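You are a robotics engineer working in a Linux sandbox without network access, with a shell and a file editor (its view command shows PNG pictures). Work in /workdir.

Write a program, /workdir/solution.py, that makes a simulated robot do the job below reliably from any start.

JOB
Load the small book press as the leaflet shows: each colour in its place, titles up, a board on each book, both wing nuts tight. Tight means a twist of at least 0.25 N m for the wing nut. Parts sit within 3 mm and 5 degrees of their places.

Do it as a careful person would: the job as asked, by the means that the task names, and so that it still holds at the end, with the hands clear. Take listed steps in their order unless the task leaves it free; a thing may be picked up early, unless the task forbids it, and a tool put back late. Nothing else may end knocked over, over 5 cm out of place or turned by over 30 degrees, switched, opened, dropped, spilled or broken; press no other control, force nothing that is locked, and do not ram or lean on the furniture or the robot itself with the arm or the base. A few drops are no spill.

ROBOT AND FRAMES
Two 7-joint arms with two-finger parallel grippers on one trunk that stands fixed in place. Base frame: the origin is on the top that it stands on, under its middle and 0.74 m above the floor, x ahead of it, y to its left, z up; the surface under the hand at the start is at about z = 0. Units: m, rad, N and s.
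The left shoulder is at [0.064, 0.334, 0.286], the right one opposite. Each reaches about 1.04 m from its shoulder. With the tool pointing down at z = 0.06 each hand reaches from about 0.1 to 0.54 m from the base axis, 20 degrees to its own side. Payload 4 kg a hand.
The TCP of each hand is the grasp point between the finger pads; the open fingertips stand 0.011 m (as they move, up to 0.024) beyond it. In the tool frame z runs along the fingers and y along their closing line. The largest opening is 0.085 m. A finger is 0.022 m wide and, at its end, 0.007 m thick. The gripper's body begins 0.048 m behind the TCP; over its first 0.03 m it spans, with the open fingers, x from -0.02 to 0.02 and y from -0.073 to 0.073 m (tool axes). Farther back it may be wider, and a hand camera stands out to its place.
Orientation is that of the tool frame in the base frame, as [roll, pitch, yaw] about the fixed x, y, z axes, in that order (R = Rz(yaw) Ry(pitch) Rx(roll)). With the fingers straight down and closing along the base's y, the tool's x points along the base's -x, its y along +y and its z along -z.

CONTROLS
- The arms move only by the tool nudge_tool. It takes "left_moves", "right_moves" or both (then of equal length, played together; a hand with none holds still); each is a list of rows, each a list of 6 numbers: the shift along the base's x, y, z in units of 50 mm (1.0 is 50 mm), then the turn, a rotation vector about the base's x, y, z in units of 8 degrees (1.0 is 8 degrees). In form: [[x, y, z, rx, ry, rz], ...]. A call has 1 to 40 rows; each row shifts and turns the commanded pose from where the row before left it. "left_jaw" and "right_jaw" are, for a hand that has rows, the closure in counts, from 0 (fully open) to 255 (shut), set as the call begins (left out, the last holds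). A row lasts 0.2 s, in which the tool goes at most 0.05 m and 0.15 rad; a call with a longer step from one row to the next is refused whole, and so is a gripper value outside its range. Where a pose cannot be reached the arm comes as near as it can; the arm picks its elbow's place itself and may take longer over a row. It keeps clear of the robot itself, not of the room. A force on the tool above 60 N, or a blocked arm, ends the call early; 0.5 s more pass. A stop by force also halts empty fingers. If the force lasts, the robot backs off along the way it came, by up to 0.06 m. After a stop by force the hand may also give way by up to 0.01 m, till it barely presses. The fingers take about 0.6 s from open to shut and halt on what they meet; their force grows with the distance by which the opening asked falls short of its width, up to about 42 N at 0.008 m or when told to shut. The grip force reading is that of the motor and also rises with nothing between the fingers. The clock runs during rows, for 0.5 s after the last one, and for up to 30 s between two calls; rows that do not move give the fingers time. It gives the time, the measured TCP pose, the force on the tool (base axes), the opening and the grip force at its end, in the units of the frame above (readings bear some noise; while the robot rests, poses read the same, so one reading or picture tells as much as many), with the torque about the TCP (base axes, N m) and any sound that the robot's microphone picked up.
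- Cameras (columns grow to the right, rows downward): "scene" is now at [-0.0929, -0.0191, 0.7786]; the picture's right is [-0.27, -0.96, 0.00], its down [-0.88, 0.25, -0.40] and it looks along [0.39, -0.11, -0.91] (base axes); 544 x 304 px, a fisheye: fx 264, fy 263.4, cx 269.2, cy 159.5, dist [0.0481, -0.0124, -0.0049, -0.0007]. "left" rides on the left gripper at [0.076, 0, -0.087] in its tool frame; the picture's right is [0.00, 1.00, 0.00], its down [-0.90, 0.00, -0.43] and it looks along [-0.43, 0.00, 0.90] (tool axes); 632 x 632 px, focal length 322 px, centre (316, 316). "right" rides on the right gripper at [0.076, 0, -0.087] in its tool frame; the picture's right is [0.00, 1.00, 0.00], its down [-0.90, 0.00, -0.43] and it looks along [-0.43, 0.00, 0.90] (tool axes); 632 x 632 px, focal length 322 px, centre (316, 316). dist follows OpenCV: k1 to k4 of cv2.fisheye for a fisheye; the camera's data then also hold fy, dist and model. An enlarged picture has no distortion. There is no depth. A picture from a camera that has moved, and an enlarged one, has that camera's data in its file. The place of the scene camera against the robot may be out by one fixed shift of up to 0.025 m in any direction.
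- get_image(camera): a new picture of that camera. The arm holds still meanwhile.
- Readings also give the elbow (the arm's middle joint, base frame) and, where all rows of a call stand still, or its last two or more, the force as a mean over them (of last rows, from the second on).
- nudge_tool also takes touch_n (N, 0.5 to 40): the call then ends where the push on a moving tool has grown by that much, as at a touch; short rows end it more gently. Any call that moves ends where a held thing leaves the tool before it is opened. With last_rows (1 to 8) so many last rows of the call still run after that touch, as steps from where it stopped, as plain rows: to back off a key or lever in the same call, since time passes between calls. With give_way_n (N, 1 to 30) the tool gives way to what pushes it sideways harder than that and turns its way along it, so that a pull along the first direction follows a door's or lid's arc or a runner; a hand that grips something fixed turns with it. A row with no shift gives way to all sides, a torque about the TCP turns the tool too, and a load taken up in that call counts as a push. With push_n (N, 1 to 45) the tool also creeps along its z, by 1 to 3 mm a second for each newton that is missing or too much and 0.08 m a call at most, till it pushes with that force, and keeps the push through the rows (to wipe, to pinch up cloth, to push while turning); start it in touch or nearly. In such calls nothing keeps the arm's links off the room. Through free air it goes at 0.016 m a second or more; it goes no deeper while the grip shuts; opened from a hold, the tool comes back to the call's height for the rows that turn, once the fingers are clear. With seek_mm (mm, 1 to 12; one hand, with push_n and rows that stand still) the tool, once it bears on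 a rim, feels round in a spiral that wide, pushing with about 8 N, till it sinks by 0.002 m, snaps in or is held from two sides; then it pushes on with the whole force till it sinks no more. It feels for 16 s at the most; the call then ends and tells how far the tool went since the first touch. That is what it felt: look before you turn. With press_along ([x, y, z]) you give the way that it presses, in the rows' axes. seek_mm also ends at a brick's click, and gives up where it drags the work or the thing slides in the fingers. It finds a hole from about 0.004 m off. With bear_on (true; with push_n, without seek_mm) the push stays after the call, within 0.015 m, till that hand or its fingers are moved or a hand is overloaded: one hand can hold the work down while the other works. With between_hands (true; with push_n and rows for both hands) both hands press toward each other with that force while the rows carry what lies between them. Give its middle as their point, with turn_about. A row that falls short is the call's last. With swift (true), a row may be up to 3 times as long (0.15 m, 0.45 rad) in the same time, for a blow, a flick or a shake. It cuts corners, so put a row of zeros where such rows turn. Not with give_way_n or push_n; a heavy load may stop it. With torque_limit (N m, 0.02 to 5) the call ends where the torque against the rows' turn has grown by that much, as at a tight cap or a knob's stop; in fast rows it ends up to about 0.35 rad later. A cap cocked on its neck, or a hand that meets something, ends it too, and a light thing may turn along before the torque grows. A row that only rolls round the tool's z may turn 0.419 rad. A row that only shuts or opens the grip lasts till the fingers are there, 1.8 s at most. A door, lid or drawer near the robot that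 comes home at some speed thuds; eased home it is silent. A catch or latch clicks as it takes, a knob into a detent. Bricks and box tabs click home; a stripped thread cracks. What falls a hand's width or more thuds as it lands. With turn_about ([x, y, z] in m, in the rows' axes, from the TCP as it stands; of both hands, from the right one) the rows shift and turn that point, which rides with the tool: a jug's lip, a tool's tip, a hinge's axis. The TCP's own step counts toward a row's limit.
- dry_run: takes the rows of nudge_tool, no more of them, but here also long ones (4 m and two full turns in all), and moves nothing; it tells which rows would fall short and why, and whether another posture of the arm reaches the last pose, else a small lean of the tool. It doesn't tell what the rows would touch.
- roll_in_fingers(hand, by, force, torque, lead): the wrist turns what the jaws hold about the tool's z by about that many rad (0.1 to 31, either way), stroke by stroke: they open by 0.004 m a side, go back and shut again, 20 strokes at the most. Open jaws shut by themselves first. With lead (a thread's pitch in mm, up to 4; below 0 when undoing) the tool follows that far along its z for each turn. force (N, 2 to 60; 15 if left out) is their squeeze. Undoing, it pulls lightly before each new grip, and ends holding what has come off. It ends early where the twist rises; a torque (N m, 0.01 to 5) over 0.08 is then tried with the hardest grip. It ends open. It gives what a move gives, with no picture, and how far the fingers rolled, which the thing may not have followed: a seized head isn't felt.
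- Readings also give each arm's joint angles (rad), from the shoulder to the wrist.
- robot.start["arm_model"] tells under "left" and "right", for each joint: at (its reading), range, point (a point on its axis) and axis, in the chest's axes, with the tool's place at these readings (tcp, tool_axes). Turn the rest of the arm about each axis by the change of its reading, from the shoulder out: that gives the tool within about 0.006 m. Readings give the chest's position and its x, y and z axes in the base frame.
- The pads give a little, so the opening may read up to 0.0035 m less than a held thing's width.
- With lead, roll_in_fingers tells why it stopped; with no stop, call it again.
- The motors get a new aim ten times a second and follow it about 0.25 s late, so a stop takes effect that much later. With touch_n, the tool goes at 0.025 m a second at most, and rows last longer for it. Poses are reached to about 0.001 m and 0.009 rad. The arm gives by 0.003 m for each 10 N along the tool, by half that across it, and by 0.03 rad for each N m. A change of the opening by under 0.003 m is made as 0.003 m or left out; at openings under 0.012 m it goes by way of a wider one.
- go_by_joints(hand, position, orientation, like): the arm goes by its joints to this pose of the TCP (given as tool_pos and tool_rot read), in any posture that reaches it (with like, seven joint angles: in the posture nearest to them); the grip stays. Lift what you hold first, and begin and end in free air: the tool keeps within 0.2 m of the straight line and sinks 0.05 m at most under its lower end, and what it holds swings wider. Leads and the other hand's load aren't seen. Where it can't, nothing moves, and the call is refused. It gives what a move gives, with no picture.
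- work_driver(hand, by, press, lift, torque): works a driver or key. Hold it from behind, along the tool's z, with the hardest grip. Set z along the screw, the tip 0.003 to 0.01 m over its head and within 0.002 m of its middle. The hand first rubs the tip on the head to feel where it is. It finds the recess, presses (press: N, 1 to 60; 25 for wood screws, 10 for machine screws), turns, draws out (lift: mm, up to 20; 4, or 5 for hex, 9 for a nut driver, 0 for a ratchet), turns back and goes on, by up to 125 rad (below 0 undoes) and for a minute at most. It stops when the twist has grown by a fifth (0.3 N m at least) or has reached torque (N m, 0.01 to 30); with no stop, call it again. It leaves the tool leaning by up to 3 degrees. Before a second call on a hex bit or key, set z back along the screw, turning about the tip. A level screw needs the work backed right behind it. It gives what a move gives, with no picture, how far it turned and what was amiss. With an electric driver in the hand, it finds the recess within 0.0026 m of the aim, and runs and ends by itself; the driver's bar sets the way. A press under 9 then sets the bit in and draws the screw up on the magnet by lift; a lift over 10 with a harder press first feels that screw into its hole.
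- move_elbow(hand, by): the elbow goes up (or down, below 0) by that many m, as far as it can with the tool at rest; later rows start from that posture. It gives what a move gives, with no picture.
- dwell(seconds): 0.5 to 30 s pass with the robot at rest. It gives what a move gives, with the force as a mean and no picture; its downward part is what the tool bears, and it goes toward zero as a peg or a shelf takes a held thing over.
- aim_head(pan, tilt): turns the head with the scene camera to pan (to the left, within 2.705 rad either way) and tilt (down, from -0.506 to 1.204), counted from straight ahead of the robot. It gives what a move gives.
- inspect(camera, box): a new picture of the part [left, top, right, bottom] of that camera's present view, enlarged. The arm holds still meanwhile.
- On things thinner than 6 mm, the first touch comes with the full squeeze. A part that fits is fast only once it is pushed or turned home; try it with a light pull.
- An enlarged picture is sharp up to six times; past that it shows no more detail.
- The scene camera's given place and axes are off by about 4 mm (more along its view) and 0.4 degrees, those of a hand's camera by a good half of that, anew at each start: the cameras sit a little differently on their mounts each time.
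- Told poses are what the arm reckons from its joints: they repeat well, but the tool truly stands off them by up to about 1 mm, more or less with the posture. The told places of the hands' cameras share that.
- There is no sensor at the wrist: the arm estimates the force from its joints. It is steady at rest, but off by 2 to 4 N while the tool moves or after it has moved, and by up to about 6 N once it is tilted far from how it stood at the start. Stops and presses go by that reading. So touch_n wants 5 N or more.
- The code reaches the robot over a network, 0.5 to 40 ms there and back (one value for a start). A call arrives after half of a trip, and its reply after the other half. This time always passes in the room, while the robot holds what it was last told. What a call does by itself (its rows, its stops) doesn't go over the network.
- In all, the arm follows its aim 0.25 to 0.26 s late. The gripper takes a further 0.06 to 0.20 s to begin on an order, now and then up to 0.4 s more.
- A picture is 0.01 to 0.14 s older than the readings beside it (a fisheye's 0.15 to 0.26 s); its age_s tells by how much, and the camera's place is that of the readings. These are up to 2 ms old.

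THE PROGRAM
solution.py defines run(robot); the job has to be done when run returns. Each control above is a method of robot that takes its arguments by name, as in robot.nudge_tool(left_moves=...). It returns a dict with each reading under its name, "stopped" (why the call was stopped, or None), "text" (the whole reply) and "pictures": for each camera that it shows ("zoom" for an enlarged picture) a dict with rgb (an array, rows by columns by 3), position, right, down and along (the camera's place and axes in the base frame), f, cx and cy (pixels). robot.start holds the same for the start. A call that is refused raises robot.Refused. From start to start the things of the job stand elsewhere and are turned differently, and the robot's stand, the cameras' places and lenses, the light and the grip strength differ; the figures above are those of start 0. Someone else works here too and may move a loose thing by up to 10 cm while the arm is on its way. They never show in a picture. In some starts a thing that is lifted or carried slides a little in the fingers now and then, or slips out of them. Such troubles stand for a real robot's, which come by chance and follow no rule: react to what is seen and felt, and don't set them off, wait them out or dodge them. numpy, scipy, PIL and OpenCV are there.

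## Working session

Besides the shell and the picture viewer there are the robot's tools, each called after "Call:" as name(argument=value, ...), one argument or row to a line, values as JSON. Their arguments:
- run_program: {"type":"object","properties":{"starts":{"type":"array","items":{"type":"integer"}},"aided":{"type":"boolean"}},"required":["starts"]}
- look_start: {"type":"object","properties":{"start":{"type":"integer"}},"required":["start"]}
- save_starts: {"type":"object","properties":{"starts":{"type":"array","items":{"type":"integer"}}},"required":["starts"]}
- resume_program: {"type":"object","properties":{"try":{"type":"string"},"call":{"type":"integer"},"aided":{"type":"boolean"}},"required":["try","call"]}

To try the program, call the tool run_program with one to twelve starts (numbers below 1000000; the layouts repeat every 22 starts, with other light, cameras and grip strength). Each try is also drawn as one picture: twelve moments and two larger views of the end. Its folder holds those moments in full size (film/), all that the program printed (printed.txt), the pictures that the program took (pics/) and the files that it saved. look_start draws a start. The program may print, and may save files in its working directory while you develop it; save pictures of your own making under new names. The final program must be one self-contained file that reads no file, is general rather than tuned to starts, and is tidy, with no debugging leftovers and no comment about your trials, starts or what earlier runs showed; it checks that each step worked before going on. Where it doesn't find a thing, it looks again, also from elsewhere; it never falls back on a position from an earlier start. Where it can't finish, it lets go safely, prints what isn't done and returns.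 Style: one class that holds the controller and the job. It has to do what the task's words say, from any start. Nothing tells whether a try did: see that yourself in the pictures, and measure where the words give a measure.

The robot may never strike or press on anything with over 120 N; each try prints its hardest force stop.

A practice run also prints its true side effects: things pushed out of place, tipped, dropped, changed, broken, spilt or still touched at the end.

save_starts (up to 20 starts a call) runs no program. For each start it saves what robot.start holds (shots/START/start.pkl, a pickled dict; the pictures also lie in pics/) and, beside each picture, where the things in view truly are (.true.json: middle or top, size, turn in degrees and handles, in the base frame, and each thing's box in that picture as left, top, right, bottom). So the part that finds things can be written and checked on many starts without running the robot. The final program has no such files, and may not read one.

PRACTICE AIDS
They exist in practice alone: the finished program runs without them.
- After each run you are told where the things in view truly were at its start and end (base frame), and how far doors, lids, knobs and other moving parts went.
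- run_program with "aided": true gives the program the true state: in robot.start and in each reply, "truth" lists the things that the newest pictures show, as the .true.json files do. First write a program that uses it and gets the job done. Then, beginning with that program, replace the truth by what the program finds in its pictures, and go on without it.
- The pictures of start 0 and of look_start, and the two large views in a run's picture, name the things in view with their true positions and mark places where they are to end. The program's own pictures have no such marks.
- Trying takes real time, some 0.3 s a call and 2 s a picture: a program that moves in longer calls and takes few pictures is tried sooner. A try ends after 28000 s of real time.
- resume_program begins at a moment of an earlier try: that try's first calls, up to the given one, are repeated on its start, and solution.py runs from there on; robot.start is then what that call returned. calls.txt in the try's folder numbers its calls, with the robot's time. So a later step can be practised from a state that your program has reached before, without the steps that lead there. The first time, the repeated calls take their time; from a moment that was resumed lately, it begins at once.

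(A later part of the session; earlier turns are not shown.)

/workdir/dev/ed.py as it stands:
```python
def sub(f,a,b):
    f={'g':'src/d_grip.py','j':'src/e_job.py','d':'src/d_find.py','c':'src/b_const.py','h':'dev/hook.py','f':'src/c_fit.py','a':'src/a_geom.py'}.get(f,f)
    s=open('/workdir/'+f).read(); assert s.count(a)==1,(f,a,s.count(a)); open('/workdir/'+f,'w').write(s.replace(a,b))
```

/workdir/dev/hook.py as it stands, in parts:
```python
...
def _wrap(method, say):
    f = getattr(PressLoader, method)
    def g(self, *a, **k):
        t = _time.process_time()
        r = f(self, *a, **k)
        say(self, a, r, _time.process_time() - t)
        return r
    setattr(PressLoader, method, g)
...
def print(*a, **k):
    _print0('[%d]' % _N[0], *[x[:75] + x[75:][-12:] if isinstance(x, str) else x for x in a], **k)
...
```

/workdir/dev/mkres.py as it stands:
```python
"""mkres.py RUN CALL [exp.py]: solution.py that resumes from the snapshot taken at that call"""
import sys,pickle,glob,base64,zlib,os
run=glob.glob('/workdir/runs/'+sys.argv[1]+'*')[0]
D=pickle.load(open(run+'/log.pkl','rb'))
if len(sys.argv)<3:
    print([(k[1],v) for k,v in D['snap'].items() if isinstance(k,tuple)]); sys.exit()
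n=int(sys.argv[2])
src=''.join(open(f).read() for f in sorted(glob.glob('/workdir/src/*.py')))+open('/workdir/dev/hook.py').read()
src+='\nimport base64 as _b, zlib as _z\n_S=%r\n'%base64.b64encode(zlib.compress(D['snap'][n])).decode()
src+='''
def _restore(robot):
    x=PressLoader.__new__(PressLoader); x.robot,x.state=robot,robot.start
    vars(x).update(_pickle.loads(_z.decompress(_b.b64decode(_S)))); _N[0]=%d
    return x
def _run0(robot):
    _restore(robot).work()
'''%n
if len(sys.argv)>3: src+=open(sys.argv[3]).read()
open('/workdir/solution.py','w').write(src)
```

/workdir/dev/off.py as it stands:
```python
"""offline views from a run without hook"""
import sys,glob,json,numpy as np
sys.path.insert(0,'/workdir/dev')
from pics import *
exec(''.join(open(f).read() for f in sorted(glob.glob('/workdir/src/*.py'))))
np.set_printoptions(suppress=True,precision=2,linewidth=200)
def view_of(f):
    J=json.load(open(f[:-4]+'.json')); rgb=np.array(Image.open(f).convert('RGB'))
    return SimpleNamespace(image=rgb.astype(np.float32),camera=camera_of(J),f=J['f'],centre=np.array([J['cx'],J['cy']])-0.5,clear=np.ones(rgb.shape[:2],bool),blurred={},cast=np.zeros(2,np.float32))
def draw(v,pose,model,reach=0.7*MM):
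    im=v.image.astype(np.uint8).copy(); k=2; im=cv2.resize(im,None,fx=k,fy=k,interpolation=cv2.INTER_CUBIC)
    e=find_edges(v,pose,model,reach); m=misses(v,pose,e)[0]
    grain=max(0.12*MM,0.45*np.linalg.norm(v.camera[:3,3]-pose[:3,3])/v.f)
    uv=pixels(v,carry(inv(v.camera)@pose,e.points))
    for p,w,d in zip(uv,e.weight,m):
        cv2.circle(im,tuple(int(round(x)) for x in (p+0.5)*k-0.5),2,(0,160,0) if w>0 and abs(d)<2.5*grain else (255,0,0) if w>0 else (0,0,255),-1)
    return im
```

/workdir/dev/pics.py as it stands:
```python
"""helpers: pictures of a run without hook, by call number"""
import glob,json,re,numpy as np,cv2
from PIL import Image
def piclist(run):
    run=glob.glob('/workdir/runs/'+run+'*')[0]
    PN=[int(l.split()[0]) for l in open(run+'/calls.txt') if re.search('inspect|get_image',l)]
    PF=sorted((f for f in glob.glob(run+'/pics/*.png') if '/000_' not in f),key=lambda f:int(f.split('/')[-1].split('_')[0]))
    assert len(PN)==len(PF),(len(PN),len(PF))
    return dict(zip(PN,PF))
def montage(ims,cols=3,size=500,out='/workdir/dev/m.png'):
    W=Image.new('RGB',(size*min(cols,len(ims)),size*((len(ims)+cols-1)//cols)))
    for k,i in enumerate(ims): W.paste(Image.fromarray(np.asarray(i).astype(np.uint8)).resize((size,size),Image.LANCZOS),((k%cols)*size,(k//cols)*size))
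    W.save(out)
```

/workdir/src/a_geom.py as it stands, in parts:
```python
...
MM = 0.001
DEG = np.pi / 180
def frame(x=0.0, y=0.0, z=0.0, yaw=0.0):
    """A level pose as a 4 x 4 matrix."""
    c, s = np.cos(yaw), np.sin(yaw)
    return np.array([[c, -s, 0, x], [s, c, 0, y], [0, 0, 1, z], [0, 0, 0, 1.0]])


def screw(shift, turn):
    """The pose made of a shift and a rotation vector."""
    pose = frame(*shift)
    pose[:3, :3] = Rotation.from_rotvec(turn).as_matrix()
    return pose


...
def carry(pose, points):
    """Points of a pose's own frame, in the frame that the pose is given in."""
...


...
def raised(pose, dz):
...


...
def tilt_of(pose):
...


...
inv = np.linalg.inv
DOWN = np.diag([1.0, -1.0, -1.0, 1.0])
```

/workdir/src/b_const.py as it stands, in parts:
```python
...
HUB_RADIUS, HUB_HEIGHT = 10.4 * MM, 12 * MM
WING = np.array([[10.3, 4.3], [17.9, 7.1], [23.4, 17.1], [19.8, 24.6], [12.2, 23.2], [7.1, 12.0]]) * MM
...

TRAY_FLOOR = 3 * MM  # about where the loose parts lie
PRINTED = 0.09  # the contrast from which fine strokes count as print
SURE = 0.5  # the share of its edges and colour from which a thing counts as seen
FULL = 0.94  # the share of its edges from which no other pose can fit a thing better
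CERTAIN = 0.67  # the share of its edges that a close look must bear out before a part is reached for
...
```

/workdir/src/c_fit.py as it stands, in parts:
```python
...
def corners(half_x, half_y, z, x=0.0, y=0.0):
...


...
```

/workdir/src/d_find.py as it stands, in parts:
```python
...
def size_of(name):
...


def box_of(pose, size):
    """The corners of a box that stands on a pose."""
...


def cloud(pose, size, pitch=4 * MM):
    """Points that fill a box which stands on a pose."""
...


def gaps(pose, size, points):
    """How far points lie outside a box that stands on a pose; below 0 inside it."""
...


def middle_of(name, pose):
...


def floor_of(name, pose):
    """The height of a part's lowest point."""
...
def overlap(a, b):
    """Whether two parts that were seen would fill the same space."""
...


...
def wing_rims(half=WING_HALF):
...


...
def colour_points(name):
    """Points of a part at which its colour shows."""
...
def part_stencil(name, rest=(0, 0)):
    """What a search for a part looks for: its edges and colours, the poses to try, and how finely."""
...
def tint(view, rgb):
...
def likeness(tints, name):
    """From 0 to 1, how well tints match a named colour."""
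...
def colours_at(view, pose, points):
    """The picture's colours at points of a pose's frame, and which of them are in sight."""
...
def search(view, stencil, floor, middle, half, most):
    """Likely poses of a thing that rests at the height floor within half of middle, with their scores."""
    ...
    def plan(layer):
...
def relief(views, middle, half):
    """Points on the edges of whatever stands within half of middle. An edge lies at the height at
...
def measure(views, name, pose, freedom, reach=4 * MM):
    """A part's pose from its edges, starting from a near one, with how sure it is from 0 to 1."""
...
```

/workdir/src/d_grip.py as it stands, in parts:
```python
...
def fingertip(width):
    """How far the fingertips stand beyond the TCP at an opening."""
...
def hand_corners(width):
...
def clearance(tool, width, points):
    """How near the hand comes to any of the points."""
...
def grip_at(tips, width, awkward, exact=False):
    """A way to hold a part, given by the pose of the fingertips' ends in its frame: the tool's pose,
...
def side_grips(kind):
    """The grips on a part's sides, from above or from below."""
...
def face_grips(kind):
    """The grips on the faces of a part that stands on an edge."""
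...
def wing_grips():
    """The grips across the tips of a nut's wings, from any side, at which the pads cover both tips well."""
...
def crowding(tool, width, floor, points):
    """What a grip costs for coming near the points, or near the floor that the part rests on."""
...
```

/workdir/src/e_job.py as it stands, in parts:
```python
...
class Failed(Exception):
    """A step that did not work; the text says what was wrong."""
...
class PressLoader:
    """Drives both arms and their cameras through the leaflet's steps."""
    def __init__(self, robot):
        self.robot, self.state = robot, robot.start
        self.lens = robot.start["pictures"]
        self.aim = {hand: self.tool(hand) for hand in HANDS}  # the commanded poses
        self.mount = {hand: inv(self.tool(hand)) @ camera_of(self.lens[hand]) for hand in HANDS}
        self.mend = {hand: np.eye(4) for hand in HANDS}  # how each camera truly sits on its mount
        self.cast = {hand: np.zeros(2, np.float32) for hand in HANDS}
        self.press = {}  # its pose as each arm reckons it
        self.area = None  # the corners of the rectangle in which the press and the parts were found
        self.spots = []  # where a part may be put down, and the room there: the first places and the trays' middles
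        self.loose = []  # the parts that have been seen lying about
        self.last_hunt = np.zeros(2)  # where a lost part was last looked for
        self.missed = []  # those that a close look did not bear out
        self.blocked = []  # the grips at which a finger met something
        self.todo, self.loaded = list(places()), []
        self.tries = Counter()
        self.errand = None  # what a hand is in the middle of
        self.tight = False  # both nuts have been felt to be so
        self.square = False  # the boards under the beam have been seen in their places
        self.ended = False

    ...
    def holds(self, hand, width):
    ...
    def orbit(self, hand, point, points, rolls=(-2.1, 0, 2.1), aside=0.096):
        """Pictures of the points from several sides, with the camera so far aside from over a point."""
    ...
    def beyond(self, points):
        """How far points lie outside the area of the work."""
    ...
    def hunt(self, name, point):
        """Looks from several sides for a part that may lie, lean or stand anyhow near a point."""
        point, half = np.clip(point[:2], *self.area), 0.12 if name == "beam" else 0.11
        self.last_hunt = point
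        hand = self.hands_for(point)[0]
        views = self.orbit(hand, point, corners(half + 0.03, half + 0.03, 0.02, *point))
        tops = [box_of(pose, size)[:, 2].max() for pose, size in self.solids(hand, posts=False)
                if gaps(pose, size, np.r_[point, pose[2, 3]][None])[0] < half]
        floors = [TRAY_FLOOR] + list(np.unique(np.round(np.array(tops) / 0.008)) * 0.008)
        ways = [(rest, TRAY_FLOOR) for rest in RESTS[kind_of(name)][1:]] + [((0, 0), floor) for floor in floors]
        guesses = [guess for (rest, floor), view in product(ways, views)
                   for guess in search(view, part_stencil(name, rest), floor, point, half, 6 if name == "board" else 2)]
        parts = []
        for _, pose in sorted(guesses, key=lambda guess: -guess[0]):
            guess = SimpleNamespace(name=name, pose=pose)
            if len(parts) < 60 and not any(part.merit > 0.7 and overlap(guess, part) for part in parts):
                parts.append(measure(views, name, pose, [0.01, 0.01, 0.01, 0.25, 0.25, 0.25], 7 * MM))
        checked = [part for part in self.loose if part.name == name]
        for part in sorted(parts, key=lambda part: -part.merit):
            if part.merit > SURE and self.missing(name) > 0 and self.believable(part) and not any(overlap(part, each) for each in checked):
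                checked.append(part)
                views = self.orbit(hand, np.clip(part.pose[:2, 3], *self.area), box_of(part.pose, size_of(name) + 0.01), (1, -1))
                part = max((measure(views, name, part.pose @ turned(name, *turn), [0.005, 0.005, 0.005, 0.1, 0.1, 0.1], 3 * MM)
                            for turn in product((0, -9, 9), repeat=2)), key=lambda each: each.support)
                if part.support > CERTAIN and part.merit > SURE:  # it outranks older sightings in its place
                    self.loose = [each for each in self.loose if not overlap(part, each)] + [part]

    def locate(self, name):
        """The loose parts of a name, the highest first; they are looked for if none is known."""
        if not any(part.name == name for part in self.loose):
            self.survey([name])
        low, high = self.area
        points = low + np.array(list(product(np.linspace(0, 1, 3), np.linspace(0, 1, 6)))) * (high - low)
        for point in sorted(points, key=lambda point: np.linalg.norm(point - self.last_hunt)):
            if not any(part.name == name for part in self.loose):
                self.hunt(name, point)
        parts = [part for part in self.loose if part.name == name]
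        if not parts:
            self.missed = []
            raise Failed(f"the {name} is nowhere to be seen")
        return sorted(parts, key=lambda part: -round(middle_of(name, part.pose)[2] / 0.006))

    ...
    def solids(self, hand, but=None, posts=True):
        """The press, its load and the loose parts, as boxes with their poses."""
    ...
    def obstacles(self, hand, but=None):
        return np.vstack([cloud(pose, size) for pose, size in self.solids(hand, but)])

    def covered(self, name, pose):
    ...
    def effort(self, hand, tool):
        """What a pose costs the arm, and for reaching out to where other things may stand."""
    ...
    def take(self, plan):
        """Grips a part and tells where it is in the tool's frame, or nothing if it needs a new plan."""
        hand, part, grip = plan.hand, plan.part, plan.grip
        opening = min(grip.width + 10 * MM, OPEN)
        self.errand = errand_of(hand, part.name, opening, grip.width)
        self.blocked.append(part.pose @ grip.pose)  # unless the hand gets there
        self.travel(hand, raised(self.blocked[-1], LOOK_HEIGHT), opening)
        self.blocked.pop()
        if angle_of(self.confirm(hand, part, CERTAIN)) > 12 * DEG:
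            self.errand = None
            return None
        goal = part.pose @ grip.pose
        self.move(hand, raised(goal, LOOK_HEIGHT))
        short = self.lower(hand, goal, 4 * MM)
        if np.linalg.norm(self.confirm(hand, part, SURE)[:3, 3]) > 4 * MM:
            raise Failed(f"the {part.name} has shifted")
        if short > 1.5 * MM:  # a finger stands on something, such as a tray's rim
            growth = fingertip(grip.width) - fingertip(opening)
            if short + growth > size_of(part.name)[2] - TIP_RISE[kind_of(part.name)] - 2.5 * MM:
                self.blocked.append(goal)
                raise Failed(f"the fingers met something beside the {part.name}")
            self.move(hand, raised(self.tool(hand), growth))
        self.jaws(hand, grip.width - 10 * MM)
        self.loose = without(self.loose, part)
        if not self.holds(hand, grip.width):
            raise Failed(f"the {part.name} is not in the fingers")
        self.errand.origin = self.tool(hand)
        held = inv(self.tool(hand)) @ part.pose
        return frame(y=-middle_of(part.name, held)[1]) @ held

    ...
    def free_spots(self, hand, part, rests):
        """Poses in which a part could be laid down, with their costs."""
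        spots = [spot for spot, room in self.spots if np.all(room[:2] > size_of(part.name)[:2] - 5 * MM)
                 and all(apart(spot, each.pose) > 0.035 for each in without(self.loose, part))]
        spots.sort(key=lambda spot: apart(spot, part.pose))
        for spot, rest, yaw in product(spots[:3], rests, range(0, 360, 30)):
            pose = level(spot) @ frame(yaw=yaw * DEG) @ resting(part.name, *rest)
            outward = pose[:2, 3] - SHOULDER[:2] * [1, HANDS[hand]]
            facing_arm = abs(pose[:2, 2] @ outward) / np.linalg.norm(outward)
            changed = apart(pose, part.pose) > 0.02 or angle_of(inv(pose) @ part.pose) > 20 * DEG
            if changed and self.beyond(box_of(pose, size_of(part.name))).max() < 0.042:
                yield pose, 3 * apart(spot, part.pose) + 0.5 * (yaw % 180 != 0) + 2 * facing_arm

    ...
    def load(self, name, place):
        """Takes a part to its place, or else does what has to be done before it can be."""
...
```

View /workdir/dev/m.png

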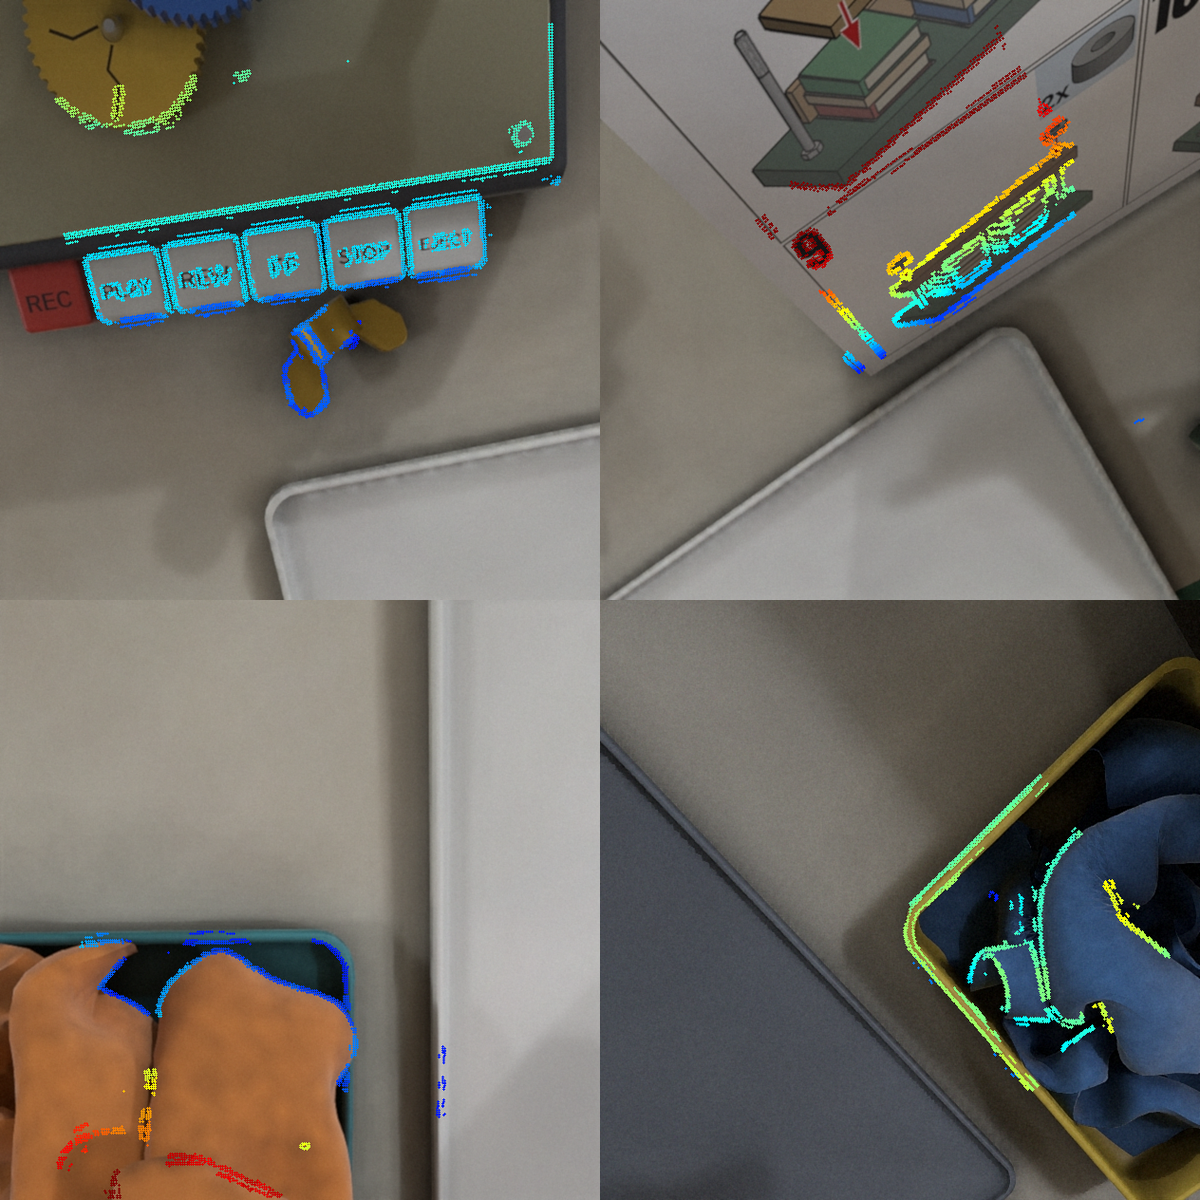

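```bash
cd /workdir && python - <<'E'
import sys; sys.path.insert(0,'dev')
from ed import sub
sub('j','''        self.blocked = []  # the grips at which a finger met something
''','''        self.blocked = []  # the grips at which a finger met something
        self.clutter = np.zeros((0, 3))  # points of other things that have been seen to stand near the trays
''')
sub('j','''                    self.loose = [each for each in self.loose if not overlap(part, each)] + [part]

''','''                    self.loose = [each for each in self.loose if not overlap(part, each)] + [part]
                    if self.beyond(box_of(part.pose, size_of(name))).max() > TRAY_MARGIN:
                        self.see_clutter(hand, part)

    def see_clutter(self, hand, part):
        """Notes what stands around a part that has strayed from its tray, so that the hand keeps off it."""
        middle, half = middle_of(part.name, part.pose)[:2], min(size_of(part.name).max() / 2 + 0.05, 0.13)
        views = self.orbit(hand, np.clip(middle, *self.area), corners(half, half, 0.02, *middle), aside=0.03)
        points = relief(views, middle, half)
        points = points[(points[:, 2] > TRAY_RIM) & (self.beyond(points) > TRAY_MARGIN)]
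        for pose, size in self.solids(hand):
            points = points[gaps(pose, size, points) > 3 * MM]
        columns = np.linspace(points * [1, 1, 0], points, 12).reshape(-1, 3)
        self.clutter = np.unique(np.round(np.vstack([self.clutter, columns]) / (1.5 * MM)), axis=0) * 1.5 * MM

''')
sub('j','''        return np.vstack([cloud(pose, size) for pose, size in self.solids(hand, but)])
''','''        return np.vstack([cloud(pose, size) for pose, size in self.solids(hand, but)] + [self.clutter])
''')
sub('j','''        if not self.holds(hand, grip.width):
            raise Failed(f"the {part.name} is not in the fingers")
''','''        if not self.holds(hand, grip.width):
            self.blocked += [goal] * (short > 1.5 * MM)
            raise Failed(f"the {part.name} is not in the fingers")
''')
sub('j','''            if changed and self.beyond(box_of(pose, size_of(part.name))).max() < 0.042:
''','''            if changed and self.beyond(box_of(pose, size_of(part.name))).max() < TRAY_MARGIN:
''')
s=open('src/b_const.py').read()
s=s.replace('''TRAY_FLOOR = 3 * MM  # about where the loose parts lie
''','''TRAY_FLOOR = 3 * MM  # about where the loose parts lie
TRAY_RIM = 14 * MM  # a height that the trays' rims do not reach
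TRAY_MARGIN = 42 * MM  # about how far the trays reach beyond the middles of the parts in them
''')
open('src/b_const.py','w').write(s)
E
cat > dev/x5.py <<'E'
_wrap('see_clutter',lambda s,a,r,t:print('clutter',len(s.clutter),'%.0fs'%t))
_plan0=PressLoader.plan
def _plan(s,hand,part,goals,exact):
    t=_time.process_time(); p=_plan0(s,hand,part,goals,exact)
    if p: print('plan',hand,exact,'gap %.1f'%(1e3*min(clearance(part.pose@p.grip.pose,o,s.clutter) for o in (p.grip.width,p.grip.width+0.01))),'%.0fs'%(_time.process_time()-t))
    else: print('no plan',hand,exact)
    return p
PressLoader.plan=_plan
def _run0(robot):
    x=_restore(robot); x.clutter=np.zeros((0,3)); x.run()
E
python dev/mkres.py 053_start87 510 dev/x5.py
```

```text
(no output)
```

Call:
resume_program(
  try="053_start87",
  call=510,
)

```text
start 87: the program ran to its end; ended at 1165 s after 89 calls; force stops 0; side effects: none; picture: runs/056_start87/film.png
truly, at the start (base frame, m): small book press middle [0.313, -0.1, 0.066], turned -162.0 degrees; miniature book middle [0.357, 0.157, 0.011], turned -85.0 degrees; pressing board middle [0.272, -0.328, 0.009], turned -92.0 degrees; miniature book middle [0.254, 0.233, 0.011], turned -90.0 degrees; pressing board middle [0.272, -0.41, 0.009], turned -89.0 degrees; miniature book middle [0.264, 0.069, 0.011], turned -86.0 degrees; pressing board middle [0.272, -0.492, 0.009], turned -87.0 degrees; miniature book middle [0.362, 0.075, 0.011], turned -85.0 degrees; pressing board middle [0.37, -0.328, 0.009], turned -92.0 degrees; miniature book middle [0.259, 0.151, 0.011], turned -90.0 degrees; pressing board middle [0.37, -0.41, 0.009], turned -89.0 degrees; miniature book middle [0.352, 0.239, 0.011], turned -86.0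 degrees; pressing board middle [0.37, -0.492, 0.009], turned -87.0 degrees; press beam middle [0.453, -0.41, 0.013], turned -90.0 degrees; steel collar middle [0.435, 0.187, 0.009], turned -87.0 degrees; steel collar middle [0.438, 0.137, 0.009], turned -87.0 degrees
truly, at the end (base frame, m): small book press middle [0.313, -0.1, 0.066], turned -162.0 degrees; miniature book middle [0.353, -0.087, 0.029], turned -162.0 degrees; pressing board middle [0.354, -0.087, 0.063], turned 18.0 degrees; pressing board middle [0.274, -0.113, 0.086], turned 18.0 degrees; pressing board middle [0.354, -0.086, 0.086], turned 18.0 degrees; miniature book middle [0.274, -0.114, 0.052], turned -162.0 degrees; pressing board middle [0.274, -0.113, 0.04], turned 18.0 degrees; miniature book middle [0.355, -0.086, 0.075], turned -162.0 degrees; miniature book middle [0.273, -0.113, 0.075], turned -162.0 degrees; pressing board middle [0.274, -0.112, 0.063], turned 18.0 degrees; press beam middle [0.314, -0.1, 0.099], turned 18.0 degrees; steel collar middle [0.41, -0.069, 0.113], turned -98.0 degrees; steel collar middle [0.217, -0.132, 0.113], turned -129.0 degrees; wing nut middle [0.519, 0.265, 0.01], turned -62.0 degrees; wing nut middle [0.41, -0.068, 0.133], turned 106.0 degrees; board tray middle [0.352, -0.414, 0.005], turned -90.0 degrees
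[528] clutter 10271 1s
[528] hunt nut [0.432 0.248] 6s [([0.53, 0.271, 0.012], 90, 0.84)]
[536] plan left True gap 20.0 0s
[597] no plan left True
[597] no plan right True
[597] no plan left False
[597] no plan right False
[597] no plan left False
[597] no plan right False
[597] no plan left False
[597] no plan right False
[597] rearrange nut False
[597] Setback: there is no way to grip the nut.
[597] no plan left True
[597] no plan right True
[597] no plan left False
[597] no plan right False
[597] no plan left False
[597] no plan right False
[597] no plan left False
[597] no plan right False
[597] rearrange nut False
[597] Setback: there is no way to grip the nut.
[597] no plan left True
[597] no plan right True
[597] no plan left False
[597] no plan right False
[597] no plan left False
[597] no plan right False
[597] no plan left False
[597] no plan right False
[597] rearrange nut False
[597] Setback: there is no way to grip the nut.
[597] no plan left True
[597] no plan right True
[597] no plan left False
[597] no plan right False
[597] no plan left False
[597] no plan right False
[597] no plan left False
[597] no plan right False
[597] rearrange nut False
[597] Setback: there is no way to grip the nut.
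[597] no plan left True
[597] no plan right True
[597] no plan left False
[597] no plan right False
[597] no plan left False
[597] no plan right False
[597] no plan left False
[597] no plan right False
[597] rearrange nut False
[597] Setback: there is no way to grip the nut.
[599] Not done: load the nut, tighten the wing nuts.
Jl599 least confirms [(0.79, 'nut', 543), (0.88, 'nut', 540)]
calls 599 cpu 16
```

```bash
cd /workdir && cat > dev/t62.py <<'E'
exec(open('/workdir/dev/off.py').read())
import pickle
from pics import montage
L=pickle.load(open('/workdir/runs/056_start87/log.pkl','rb'))
S=pickle.loads(L['snap'][597]); x=PressLoader.__new__(PressLoader); vars(x).update(S)
part=x.loose[0]; print(part.pose.round(3), floor_of('nut',part.pose))
P=carry(inv(part.pose),x.clutter)
im=np.full((600,600,3),255,np.uint8)
for p,q in zip(P,x.clutter):
    cv2.circle(im,(int(300+p[0]*5000),int(400-p[2]*5000)),2,(0,0,255),-1)
for r in wing_rims(): cv2.polylines(im,[np.c_[300+r[:,0]*5000,400-r[:,2]*5000].astype(np.int32)],True,(200,150,0))
cv2.rectangle(im,(248,400),(352,340),(200,150,0))
rows=[]
for g in wing_grips():
    t=part.pose@g.pose
    if tilt_of(t@DOWN)>58*DEG: continue
    low=carry(t,hand_corners(g.width))[...,2].min()-floor_of('nut',part.pose)
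    gap=[clearance(t,o,x.clutter) for o in (g.width,g.width+0.004,g.width+0.01)]
    rows.append((round(gap[2]*1e3,1),round(gap[1]*1e3,1),round(low*1e3,1),round(tilt_of(t@DOWN)/DEG),round(g.awkward,1),round(x.effort('left',t),1),t,g))
rows.sort(key=lambda r:-r[0])
for r in rows[:14]: print(r[:6])
print(len(rows))
t,g=rows[0][6:]
for b in hand_corners(g.width+0.01)[[0,1,5,6]]:
    q=carry(inv(part.pose)@t,b); cv2.polylines(im,[cv2.convexHull(np.c_[300+q[:,0]*5000,400-q[:,2]*5000].astype(np.int32))],True,(0,0,0))
montage([im],size=600)
E
python dev/t62.py
```

```text
[[ 0.45  0.12 -0.88  0.53]
 [-0.85 -0.25 -0.47  0.27]
 [-0.28  0.96 -0.01  0.01]
 [ 0.    0.    0.    1.  ]] 8.318183582902393e-05
(np.float64(1.5), np.float64(2.8), np.float64(-18.8), 53, np.float64(3.0), np.float64(3.9))
(np.float64(1.5), np.float64(2.8), np.float64(-18.8), 53, np.float64(3.0), np.float64(5.1))
(np.float64(0.7), np.float64(2.0), np.float64(-17.4), 42, np.float64(3.0), np.float64(2.6))
(np.float64(0.7), np.float64(2.0), np.float64(-17.4), 42, np.float64(3.0), np.float64(3.5))
(np.float64(0.0), np.float64(0.0), np.float64(-7.4), 48, np.float64(2.7), np.float64(2.4))
(np.float64(0.0), np.float64(0.0), np.float64(-8.7), 48, np.float64(2.0), np.float64(2.5))
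(np.float64(0.0), np.float64(0.0), np.float64(-9.8), 48, np.float64(1.5), np.float64(2.6))
(np.float64(0.0), np.float64(0.0), np.float64(-10.8), 48, np.float64(1.0), np.float64(2.7))
(np.float64(0.0), np.float64(0.7), np.float64(-10.1), 48, np.float64(2.7), np.float64(2.3))
(np.float64(0.0), np.float64(0.0), np.float64(-11.5), 48, np.float64(2.0), np.float64(2.5))
(np.float64(0.0), np.float64(0.0), np.float64(-12.5), 48, np.float64(1.7), np.float64(2.6))
(np.float64(0.0), np.float64(0.0), np.float64(-13.5), 48, np.float64(1.7), np.float64(2.7))
(np.float64(0.0), np.float64(0.0), np.float64(-4.7), 48, np.float64(2.7), np.float64(2.5))
(np.float64(0.0), np.float64(0.0), np.float64(-6.0), 48, np.float64(2.0), np.float64(2.6))
504
```

View /workdir/dev/m.png

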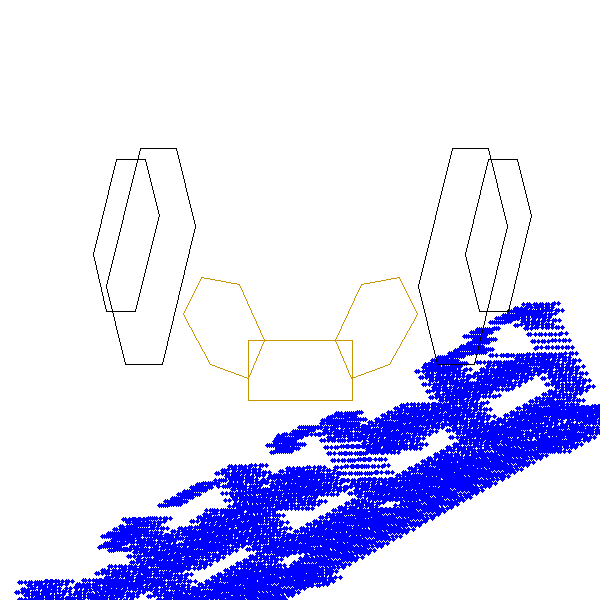

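```bash
cd /workdir && python - <<'E'
import sys; sys.path.insert(0,'dev')
from ed import sub
sub('g','''@lru_cache(None)
def grips(kind):
    return [*side_grips(kind), *(wing_grips() if kind == "nut" else face_grips(kind))]
''','''def one_wing_grips():
    """The grips on the edges of one wing, with a finger between the two, for a nut that lies in a tight spot."""
    inner, outer = WING[4:6].mean(0), WING[1:3].mean(0)
    (x, z), (out, up), width = (inner + outer) / 2, outer - inner, np.linalg.norm(outer - inner)
    hub = cloud(np.eye(4), np.array([2 * HUB_RADIUS, 2 * HUB_RADIUS, HUB_HEIGHT]), 2 * MM)
    for side, end, lean, aside, depth in product((0, 180), (90, 270), range(-105, 106, 15), (0, -4, 4, -7, 7), (4, 6)):
        wing = frame(yaw=side * DEG) @ screw([x, 0, z], [0, np.arctan2(-up, out), 0])
        axes = wing @ frame(yaw=end * DEG) @ screw([0, 0, 0], [0, lean * DEG, 0])
        grip = grip_at(axes @ frame(aside * MM, 0, -depth * MM), width, 6 - depth / 3)
        if clearance(grip.pose, width, hub) > 1 * MM:
            yield grip


@lru_cache(None)
def grips(kind):
    return [*side_grips(kind), *([*wing_grips(), *one_wing_grips()] if kind == "nut" else face_grips(kind))]
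''')
sub('j','''        return frame(y=-middle_of(part.name, held)[1]) @ held
''','''        return frame(y=-carry(held @ grip.pose, [0, 0, fingertip(grip.width)])[1]) @ held
''')
E
cat > dev/t63.py <<'E'
exec(open('/workdir/dev/off.py').read())
import pickle
L=pickle.load(open('/workdir/runs/056_start87/log.pkl','rb'))
S=pickle.loads(L['snap'][597]); x=PressLoader.__new__(PressLoader); vars(x).update(S)
part=x.loose[0]
G=list(one_wing_grips()); print(len(G))
rows=[]
pts=x.obstacles('left',part)
for g in G:
    t=part.pose@g.pose
    c=crowding(t,g.width,floor_of('nut',part.pose),pts); e=x.effort('left',t)
    if c+e<10: rows.append((round(float(c+e+g.awkward),1),round(float(c),1),round(float(e),1),round(tilt_of(t@DOWN)/DEG),np.round(carry(g.pose,[0,0,fingertip(g.width)])*1e3,1).tolist()))
for r in sorted(rows)[:12]: print(r)
print(len(rows))
x.make_room=lambda h:None; x.reaches=lambda *a:True
for rests in ([(0,0)],[(35,0),(-35,0)],[(45,0),(-45,0)],[(90,0),(-90,0)]):
    p=x.plan('left',part,list(x.free_spots('left',part,rests)),False)
    print(rests,p and (round(tilt_of(part.pose@p.grip.pose@DOWN)/DEG),round(tilt_of(p.goal@p.grip.pose@DOWN)/DEG),p.goal[:3,3].round(3)))
E
python dev/t63.py
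```

```text
76
(4.7, 0.0, 0.0, 17, [-17.7, -5.7, 20.0])
(4.8, 0.0, 0.2, 27, [-17.0, -7.0, 18.5])
(6.3, 0.0, 2.3, 16, [-18.3, -6.0, 21.1])
(6.9, 0.0, 2.2, 16, [-18.3, -4.0, 21.1])
(7.3, 0.0, 3.3, 16, [-18.3, -6.0, 21.1])
(8.0, 0.0, 3.3, 16, [-18.3, -4.0, 21.1])
(8.0, 0.0, 3.4, 17, [-17.7, -5.7, 20.0])
(8.2, 0.0, 3.5, 27, [-17.0, -7.0, 18.5])
8
[(0, 0)] None
[(35, 0), (-35, 0)] (27, 30, array([0.43, 0.24, 0.01]))
[(45, 0), (-45, 0)] (27, 22, array([0.43, 0.26, 0.01]))
[(90, 0), (-90, 0)] (17, 15, array([0.36, 0.17, 0.02]))
```

```bash
cd /workdir && sed -i "s/    else: print('no plan',hand,exact)//" dev/x5.py && python dev/mkres.py 053_start87 510 dev/x5.py
```

```text
(no output)
```

Call:
resume_program(
  try="053_start87",
  call=510,
)

```text
start 87: the program ran to its end; ended at 1668 s after 387 calls; force stops 0; side effects: none; picture: runs/057_start87/film.png
truly, at the start (base frame, m): small book press middle [0.313, -0.1, 0.066], turned -162.0 degrees; miniature book middle [0.357, 0.157, 0.011], turned -85.0 degrees; pressing board middle [0.272, -0.328, 0.009], turned -92.0 degrees; miniature book middle [0.254, 0.233, 0.011], turned -90.0 degrees; pressing board middle [0.272, -0.41, 0.009], turned -89.0 degrees; miniature book middle [0.264, 0.069, 0.011], turned -86.0 degrees; pressing board middle [0.272, -0.492, 0.009], turned -87.0 degrees; miniature book middle [0.362, 0.075, 0.011], turned -85.0 degrees; pressing board middle [0.37, -0.328, 0.009], turned -92.0 degrees; miniature book middle [0.259, 0.151, 0.011], turned -90.0 degrees; pressing board middle [0.37, -0.41, 0.009], turned -89.0 degrees; miniature book middle [0.352, 0.239, 0.011], turned -86.0 degrees; pressing board middle [0.37, -0.492, 0.009], turned -87.0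 degrees; press beam middle [0.453, -0.41, 0.013], turned -90.0 degrees; steel collar middle [0.435, 0.187, 0.009], turned -87.0 degrees; steel collar middle [0.438, 0.137, 0.009], turned -87.0 degrees
truly, at the end (base frame, m): small book press middle [0.313, -0.099, 0.066], turned -163.0 degrees; miniature book middle [0.353, -0.087, 0.029], turned -163.0 degrees; pressing board middle [0.354, -0.087, 0.063], turned 17.0 degrees; pressing board middle [0.274, -0.112, 0.086], turned 17.0 degrees; miniature book middle [0.353, -0.086, 0.052], turned -163.0 degrees; pressing board middle [0.354, -0.086, 0.086], turned 17.0 degrees; miniature book middle [0.273, -0.113, 0.052], turned -162.0 degrees; pressing board middle [0.274, -0.112, 0.04], turned 18.0 degrees; miniature book middle [0.355, -0.086, 0.075], turned -163.0 degrees; pressing board middle [0.354, -0.087, 0.04], turned 17.0 degrees; miniature book middle [0.273, -0.112, 0.075], turned -162.0 degrees; pressing board middle [0.274, -0.111, 0.063], turned 18.0 degrees; press beam middle [0.314, -0.099, 0.1], turned 17.0 degrees; steel collar middle [0.216, -0.13, 0.113], turned -129.0 degrees; wing nut middle [0.216, -0.13, 0.13], turned 109.0 degrees; wing nut middle [0.41, -0.069, 0.13], turned -128.0 degrees
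[528] clutter 10138 1s
[528] hunt nut [0.432 0.248] 7s [([0.53, 0.271, 0.011], 90, 0.82)]
[536] plan left True gap 20.0 0s
[604] plan left False gap 20.0 1s
[618] rearrange nut True
[630] hunt nut [0.455 0.25 ] 7s [([0.432, 0.24, 0.005], 1, 0.93)]
[637] plan left True gap 20.0 0s
[785]   stopped: in row 4 (left hand): the torque grew by the amount asked; the ced pose is n
[795]   stopped: in row 4 (left hand): the torque grew by the amount asked; the ced pose is n
[897] The press is loaded and both wing nuts are tight.
g3.2@106 | g3.1@112 | g0.6@109 | g-0.2@113 | g-0.1@52 | T1.12 | g-0.3@110 | T0.70 | g-0.3@52 | T0.92 | boa -1.2,0.4/0.9/1.00 | boa -0.5,0.7/0.4/1.00 | Jl897 least confirms [(0.72, 'nut', 611), (0.79, 'nut', 644), (0.85, 'nut', 543), (0.88, 'nut', 641)]
calls 897 cpu 25
```

```bash
cd /workdir && cp -r src old/src_1000 && python - <<'E'
import sys; sys.path.insert(0,'dev')
from pics import *
P=piclist('053_start92')
cs=[c for c in sorted(P) if 296<=c<=304]
print(cs,[P[c].split('/')[-1] for c in cs])
montage([Image.open(P[c]).convert('RGB') for c in cs[:6]],cols=3,size=450)
E
```

```text
[296, 297, 298, 299, 300, 301, 302, 303, 304] ['337_zoom.png', '338_zoom.png', '339_zoom.png', '340_zoom.png', '341_zoom.png', '342_zoom.png', '343_zoom.png', '344_zoom.png', '345_zoom.png']
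```

View /workdir/dev/m.png

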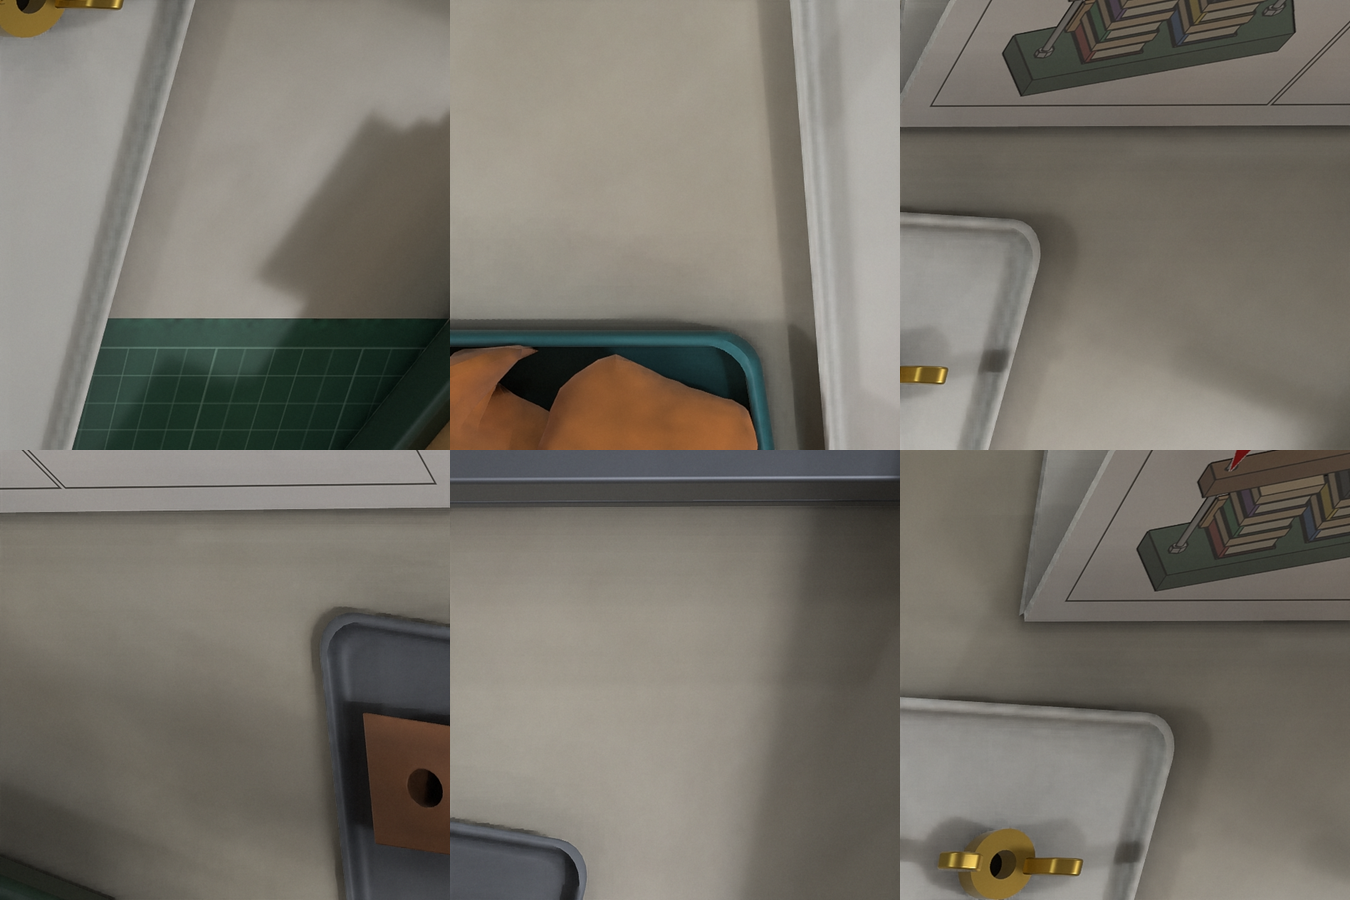

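```bash
cd /workdir && python - <<'E'
exec(open('/workdir/dev/off.py').read())
from pics import *
import pickle
P=piclist('053_start92')
cs=[c for c in sorted(P) if 280<=c<=296 and 'zoom' not in P[c]][-1:]+[c for c in sorted(P) if 20<=c<=55 and 'right' in P[c]][-1:]
print(cs,[P[c].split('/')[-1] for c in cs])
L=pickle.load(open('runs/053_start92/log.pkl','rb'))
k=max(k for k in L['snap'] if isinstance(k,int) and k<296); S=pickle.loads(L['snap'][k]); print(S['cast'])
for c in cs:
    v=view_of(P[c]); v.camera=v.camera@S['mend']['right']; v.cast=S['cast']['right']
    print([(round(s,2),p[:2,3].round(3).tolist()) for s,p in search(v,part_stencil('board'),TRAY_FLOOR,[0.35,v.camera[1,3]],[0.16,0.25],10)])
    rgb,_=colours_at(v,frame(0.231,-0.532,0.003,-95*DEG),colour_points('board')); print(np.median(rgb,0),tint(v,np.median(rgb,0)),likeness(tint(v,rgb),'board').round(2))
montage([Image.open(P[c]).convert('RGB') for c in cs],cols=2,size=600)
E
```

```text
[288, 26] ['329_right.png', '034_right.png']
{'left': array([-0.01,  0.02], dtype=float32), 'right': array([-0.  ,  0.01], dtype=float32)}
[(0.82, [0.228, -0.533]), (0.47, [0.228, -0.613]), (0.46, [0.378, -0.305]), (0.45, [0.356, -0.727]), (0.42, [0.312, -0.625]), (0.4, [0.388, -0.637]), (0.39, [0.268, -0.617]), (0.33, [0.376, -0.693]), (0.33, [0.462, -0.319]), (0.32, [0.496, -0.627])]
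[213.01 186.45 147.77] [ 0.13 -0.24] [1. 1. 1. 1. 1. 1. 1. 1. 1. 1. 1. 1. 1. 1. 1. 1. 1. 1. 1. 1.]
[(0.83, [0.326, -0.546]), (0.82, [0.228, -0.534]), (0.82, [0.338, -0.466]), (0.81, [0.24, -0.452]), (0.74, [0.35, -0.384]), (0.74, [0.252, -0.37]), (0.46, [0.378, -0.304]), (0.45, [0.228, -0.614]), (0.45, [0.356, -0.726]), (0.43, [0.312, -0.624])]
[213.19 186.93 147.84] [ 0.13 -0.24] [1. 1. 1. 1. 1. 1. 1. 1. 1. 1. 1. 1. 1. 1. 1. 1. 1. 1. 1. 1.]
```

View /workdir/dev/m.png

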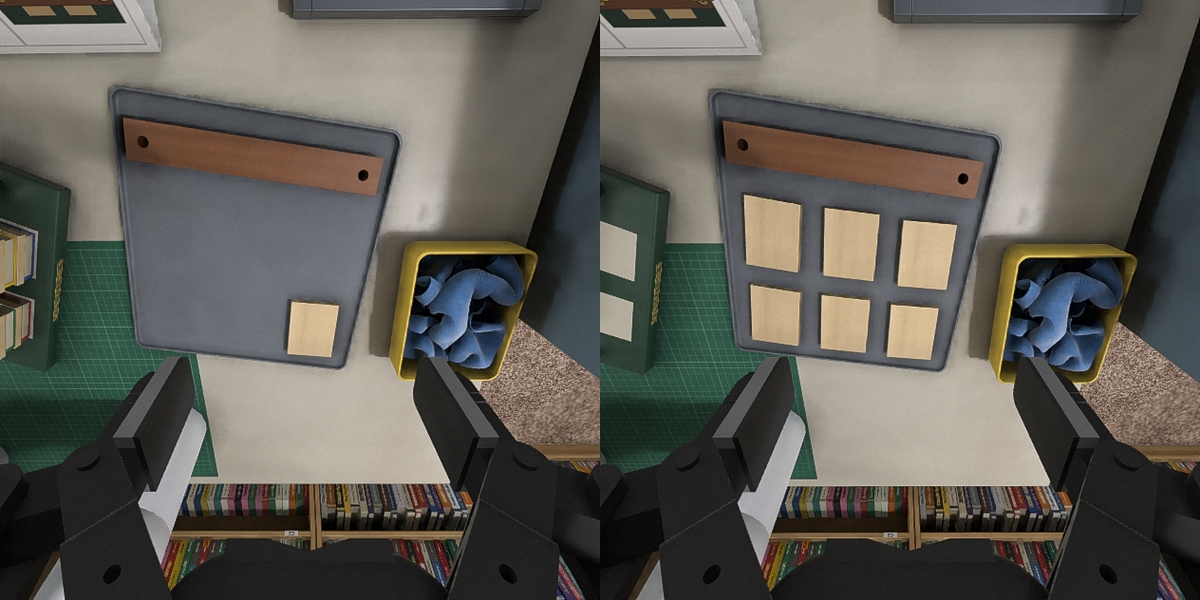

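```bash
cd /workdir && cat > dev/t64.py <<'E'
exec(open('/workdir/dev/off.py').read())
from pics import *
import pickle
P=piclist('053_start92')
L=pickle.load(open('runs/053_start92/log.pkl','rb'))
k=max(k for k in L['snap'] if isinstance(k,int) and k<296); S=pickle.loads(L['snap'][k])
ims=[]
for f in L['fits']:
    if f['n'] in (289,) or (27<=f['n']<=55 and f['start'][1,3]<-0.3 and 'slab' in f['model']):
        print(f['n'],f['start'][:3,3].round(4),f['pose'][:3,3].round(4),round(f['support'],2))
        if f['n']==289:
            im=np.array(Image.open(P[289]).convert('RGB'))
            for (u,v),m,w in zip(f['uv'],f['miss'],f['weight']): cv2.circle(im,(int(u),int(v)),2,(0,255,0) if w>0 and abs(m)<0.0004 else (255,0,0),-1)
            ims.append(im)
montage(ims,size=600)
E
python dev/t64.py
```

```text
27 [ 0.33 -0.55  0.  ] [ 0.33 -0.55  0.  ] 0.89
28 [ 0.23 -0.53  0.  ] [ 0.23 -0.53  0.  ] 0.59
29 [ 0.34 -0.47  0.  ] [ 0.34 -0.47  0.  ] 0.89
30 [ 0.24 -0.45  0.  ] [ 0.24 -0.45  0.  ] 0.81
32 [ 0.35 -0.38  0.  ] [ 0.35 -0.38  0.  ] 1.0
34 [ 0.25 -0.37  0.  ] [ 0.25 -0.37  0.  ] 0.91
36 [ 0.42 -0.48  0.  ] [ 0.42 -0.48  0.01] 1.0
44 [ 0.38 -0.3   0.  ] [ 0.38 -0.3   0.  ] 0.36
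45 [ 0.23 -0.61  0.  ] [ 0.23 -0.61  0.  ] 0.43
46 [ 0.36 -0.73  0.  ] [ 0.35 -0.72  0.  ] 0.33
47 [ 0.31 -0.62  0.  ] [ 0.31 -0.62  0.  ] 0.37
289 [ 0.23 -0.53  0.  ] [ 0.23 -0.53  0.  ] 0.59
```

View /workdir/dev/m.png

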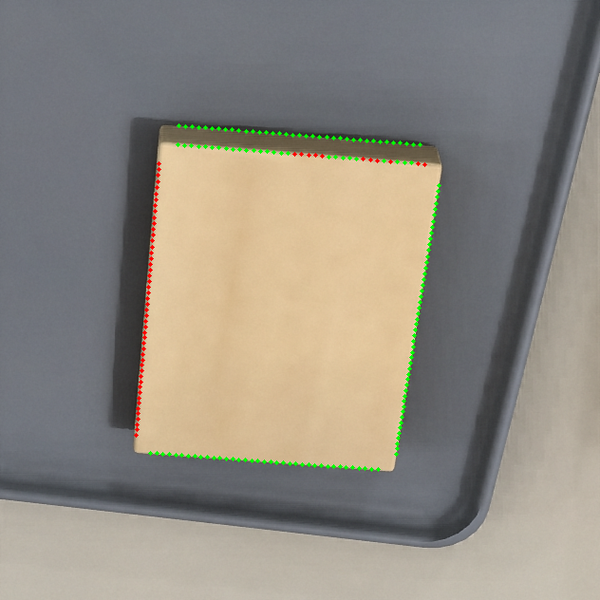

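```bash
cd /workdir && cat >> dev/t64.py <<'E'
np.set_printoptions(precision=4,suppress=True)
f=[f for f in L['fits'] if f['n']==289][0]
v=view_of(P[289]); v.camera=f['camera']; v.cast=f['cast']
for rise in (0,2,-2,4):
    r=measure([v],'board',raised(f['start'],rise*MM),[0.005, 0.005, 0.002, 0.01, 0.01, 0.15],3*MM); print(rise,r.pose[:3,3],r.support,r.merit,tilt_of(r.pose)/DEG)
    r=measure([v],'board',r.pose,[0.005, 0.005, 0.002, 0.01, 0.01, 0.15],1.5*MM); print('  again',r.pose[:3,3],r.support,r.merit,tilt_of(r.pose)/DEG)
print(np.round(f['miss'][::8]*1e3,2))
E
python dev/t64.py | tail -12
```

```text
46 [ 0.36 -0.73  0.  ] [ 0.35 -0.72  0.  ] 0.33
47 [ 0.31 -0.62  0.  ] [ 0.31 -0.62  0.  ] 0.37
289 [ 0.23 -0.53  0.  ] [ 0.23 -0.53  0.  ] 0.59
0 [ 0.2291 -0.5332  0.0034] 0.5885167464114832 0.5885132385783218 0.09696469240420706
  again [ 0.2291 -0.5332  0.0034] 0.5885167464114832 0.5885131684216586 0.10602979041556844
2 [ 0.231  -0.5329  0.0061] 0.8325358851674641 0.8325309228668943 0.1635738619815838
  again [ 0.2311 -0.5328  0.0063] 0.8325358851674641 0.8325299304067804 0.23943072198401064
-2 [ 0.2286 -0.5326  0.0025] 0.6076555023923444 0.6076522426742115 0.36100146613597145
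  again [ 0.2287 -0.5326  0.0026] 0.5980861244019139 0.5980836289921446 0.41631448068852184
4 [ 0.2269 -0.5324  0.0065] 0.6411483253588517 0.6411463381571063 0.017867186105857507
  again [ 0.2269 -0.5324  0.0065] 0.6411483253588517 0.6411452681253972 0.02295679499985525
[-0.    0.   -0.    0.   -0.01 -0.39 -0.39 -0.4  -0.38 -0.39  0.01  0.01  0.    0.    0.   -0.    0.    0.   -0.01  0.   -0.55 -0.56 -0.53 -0.52 -0.52 -0.52 -0.46]
```

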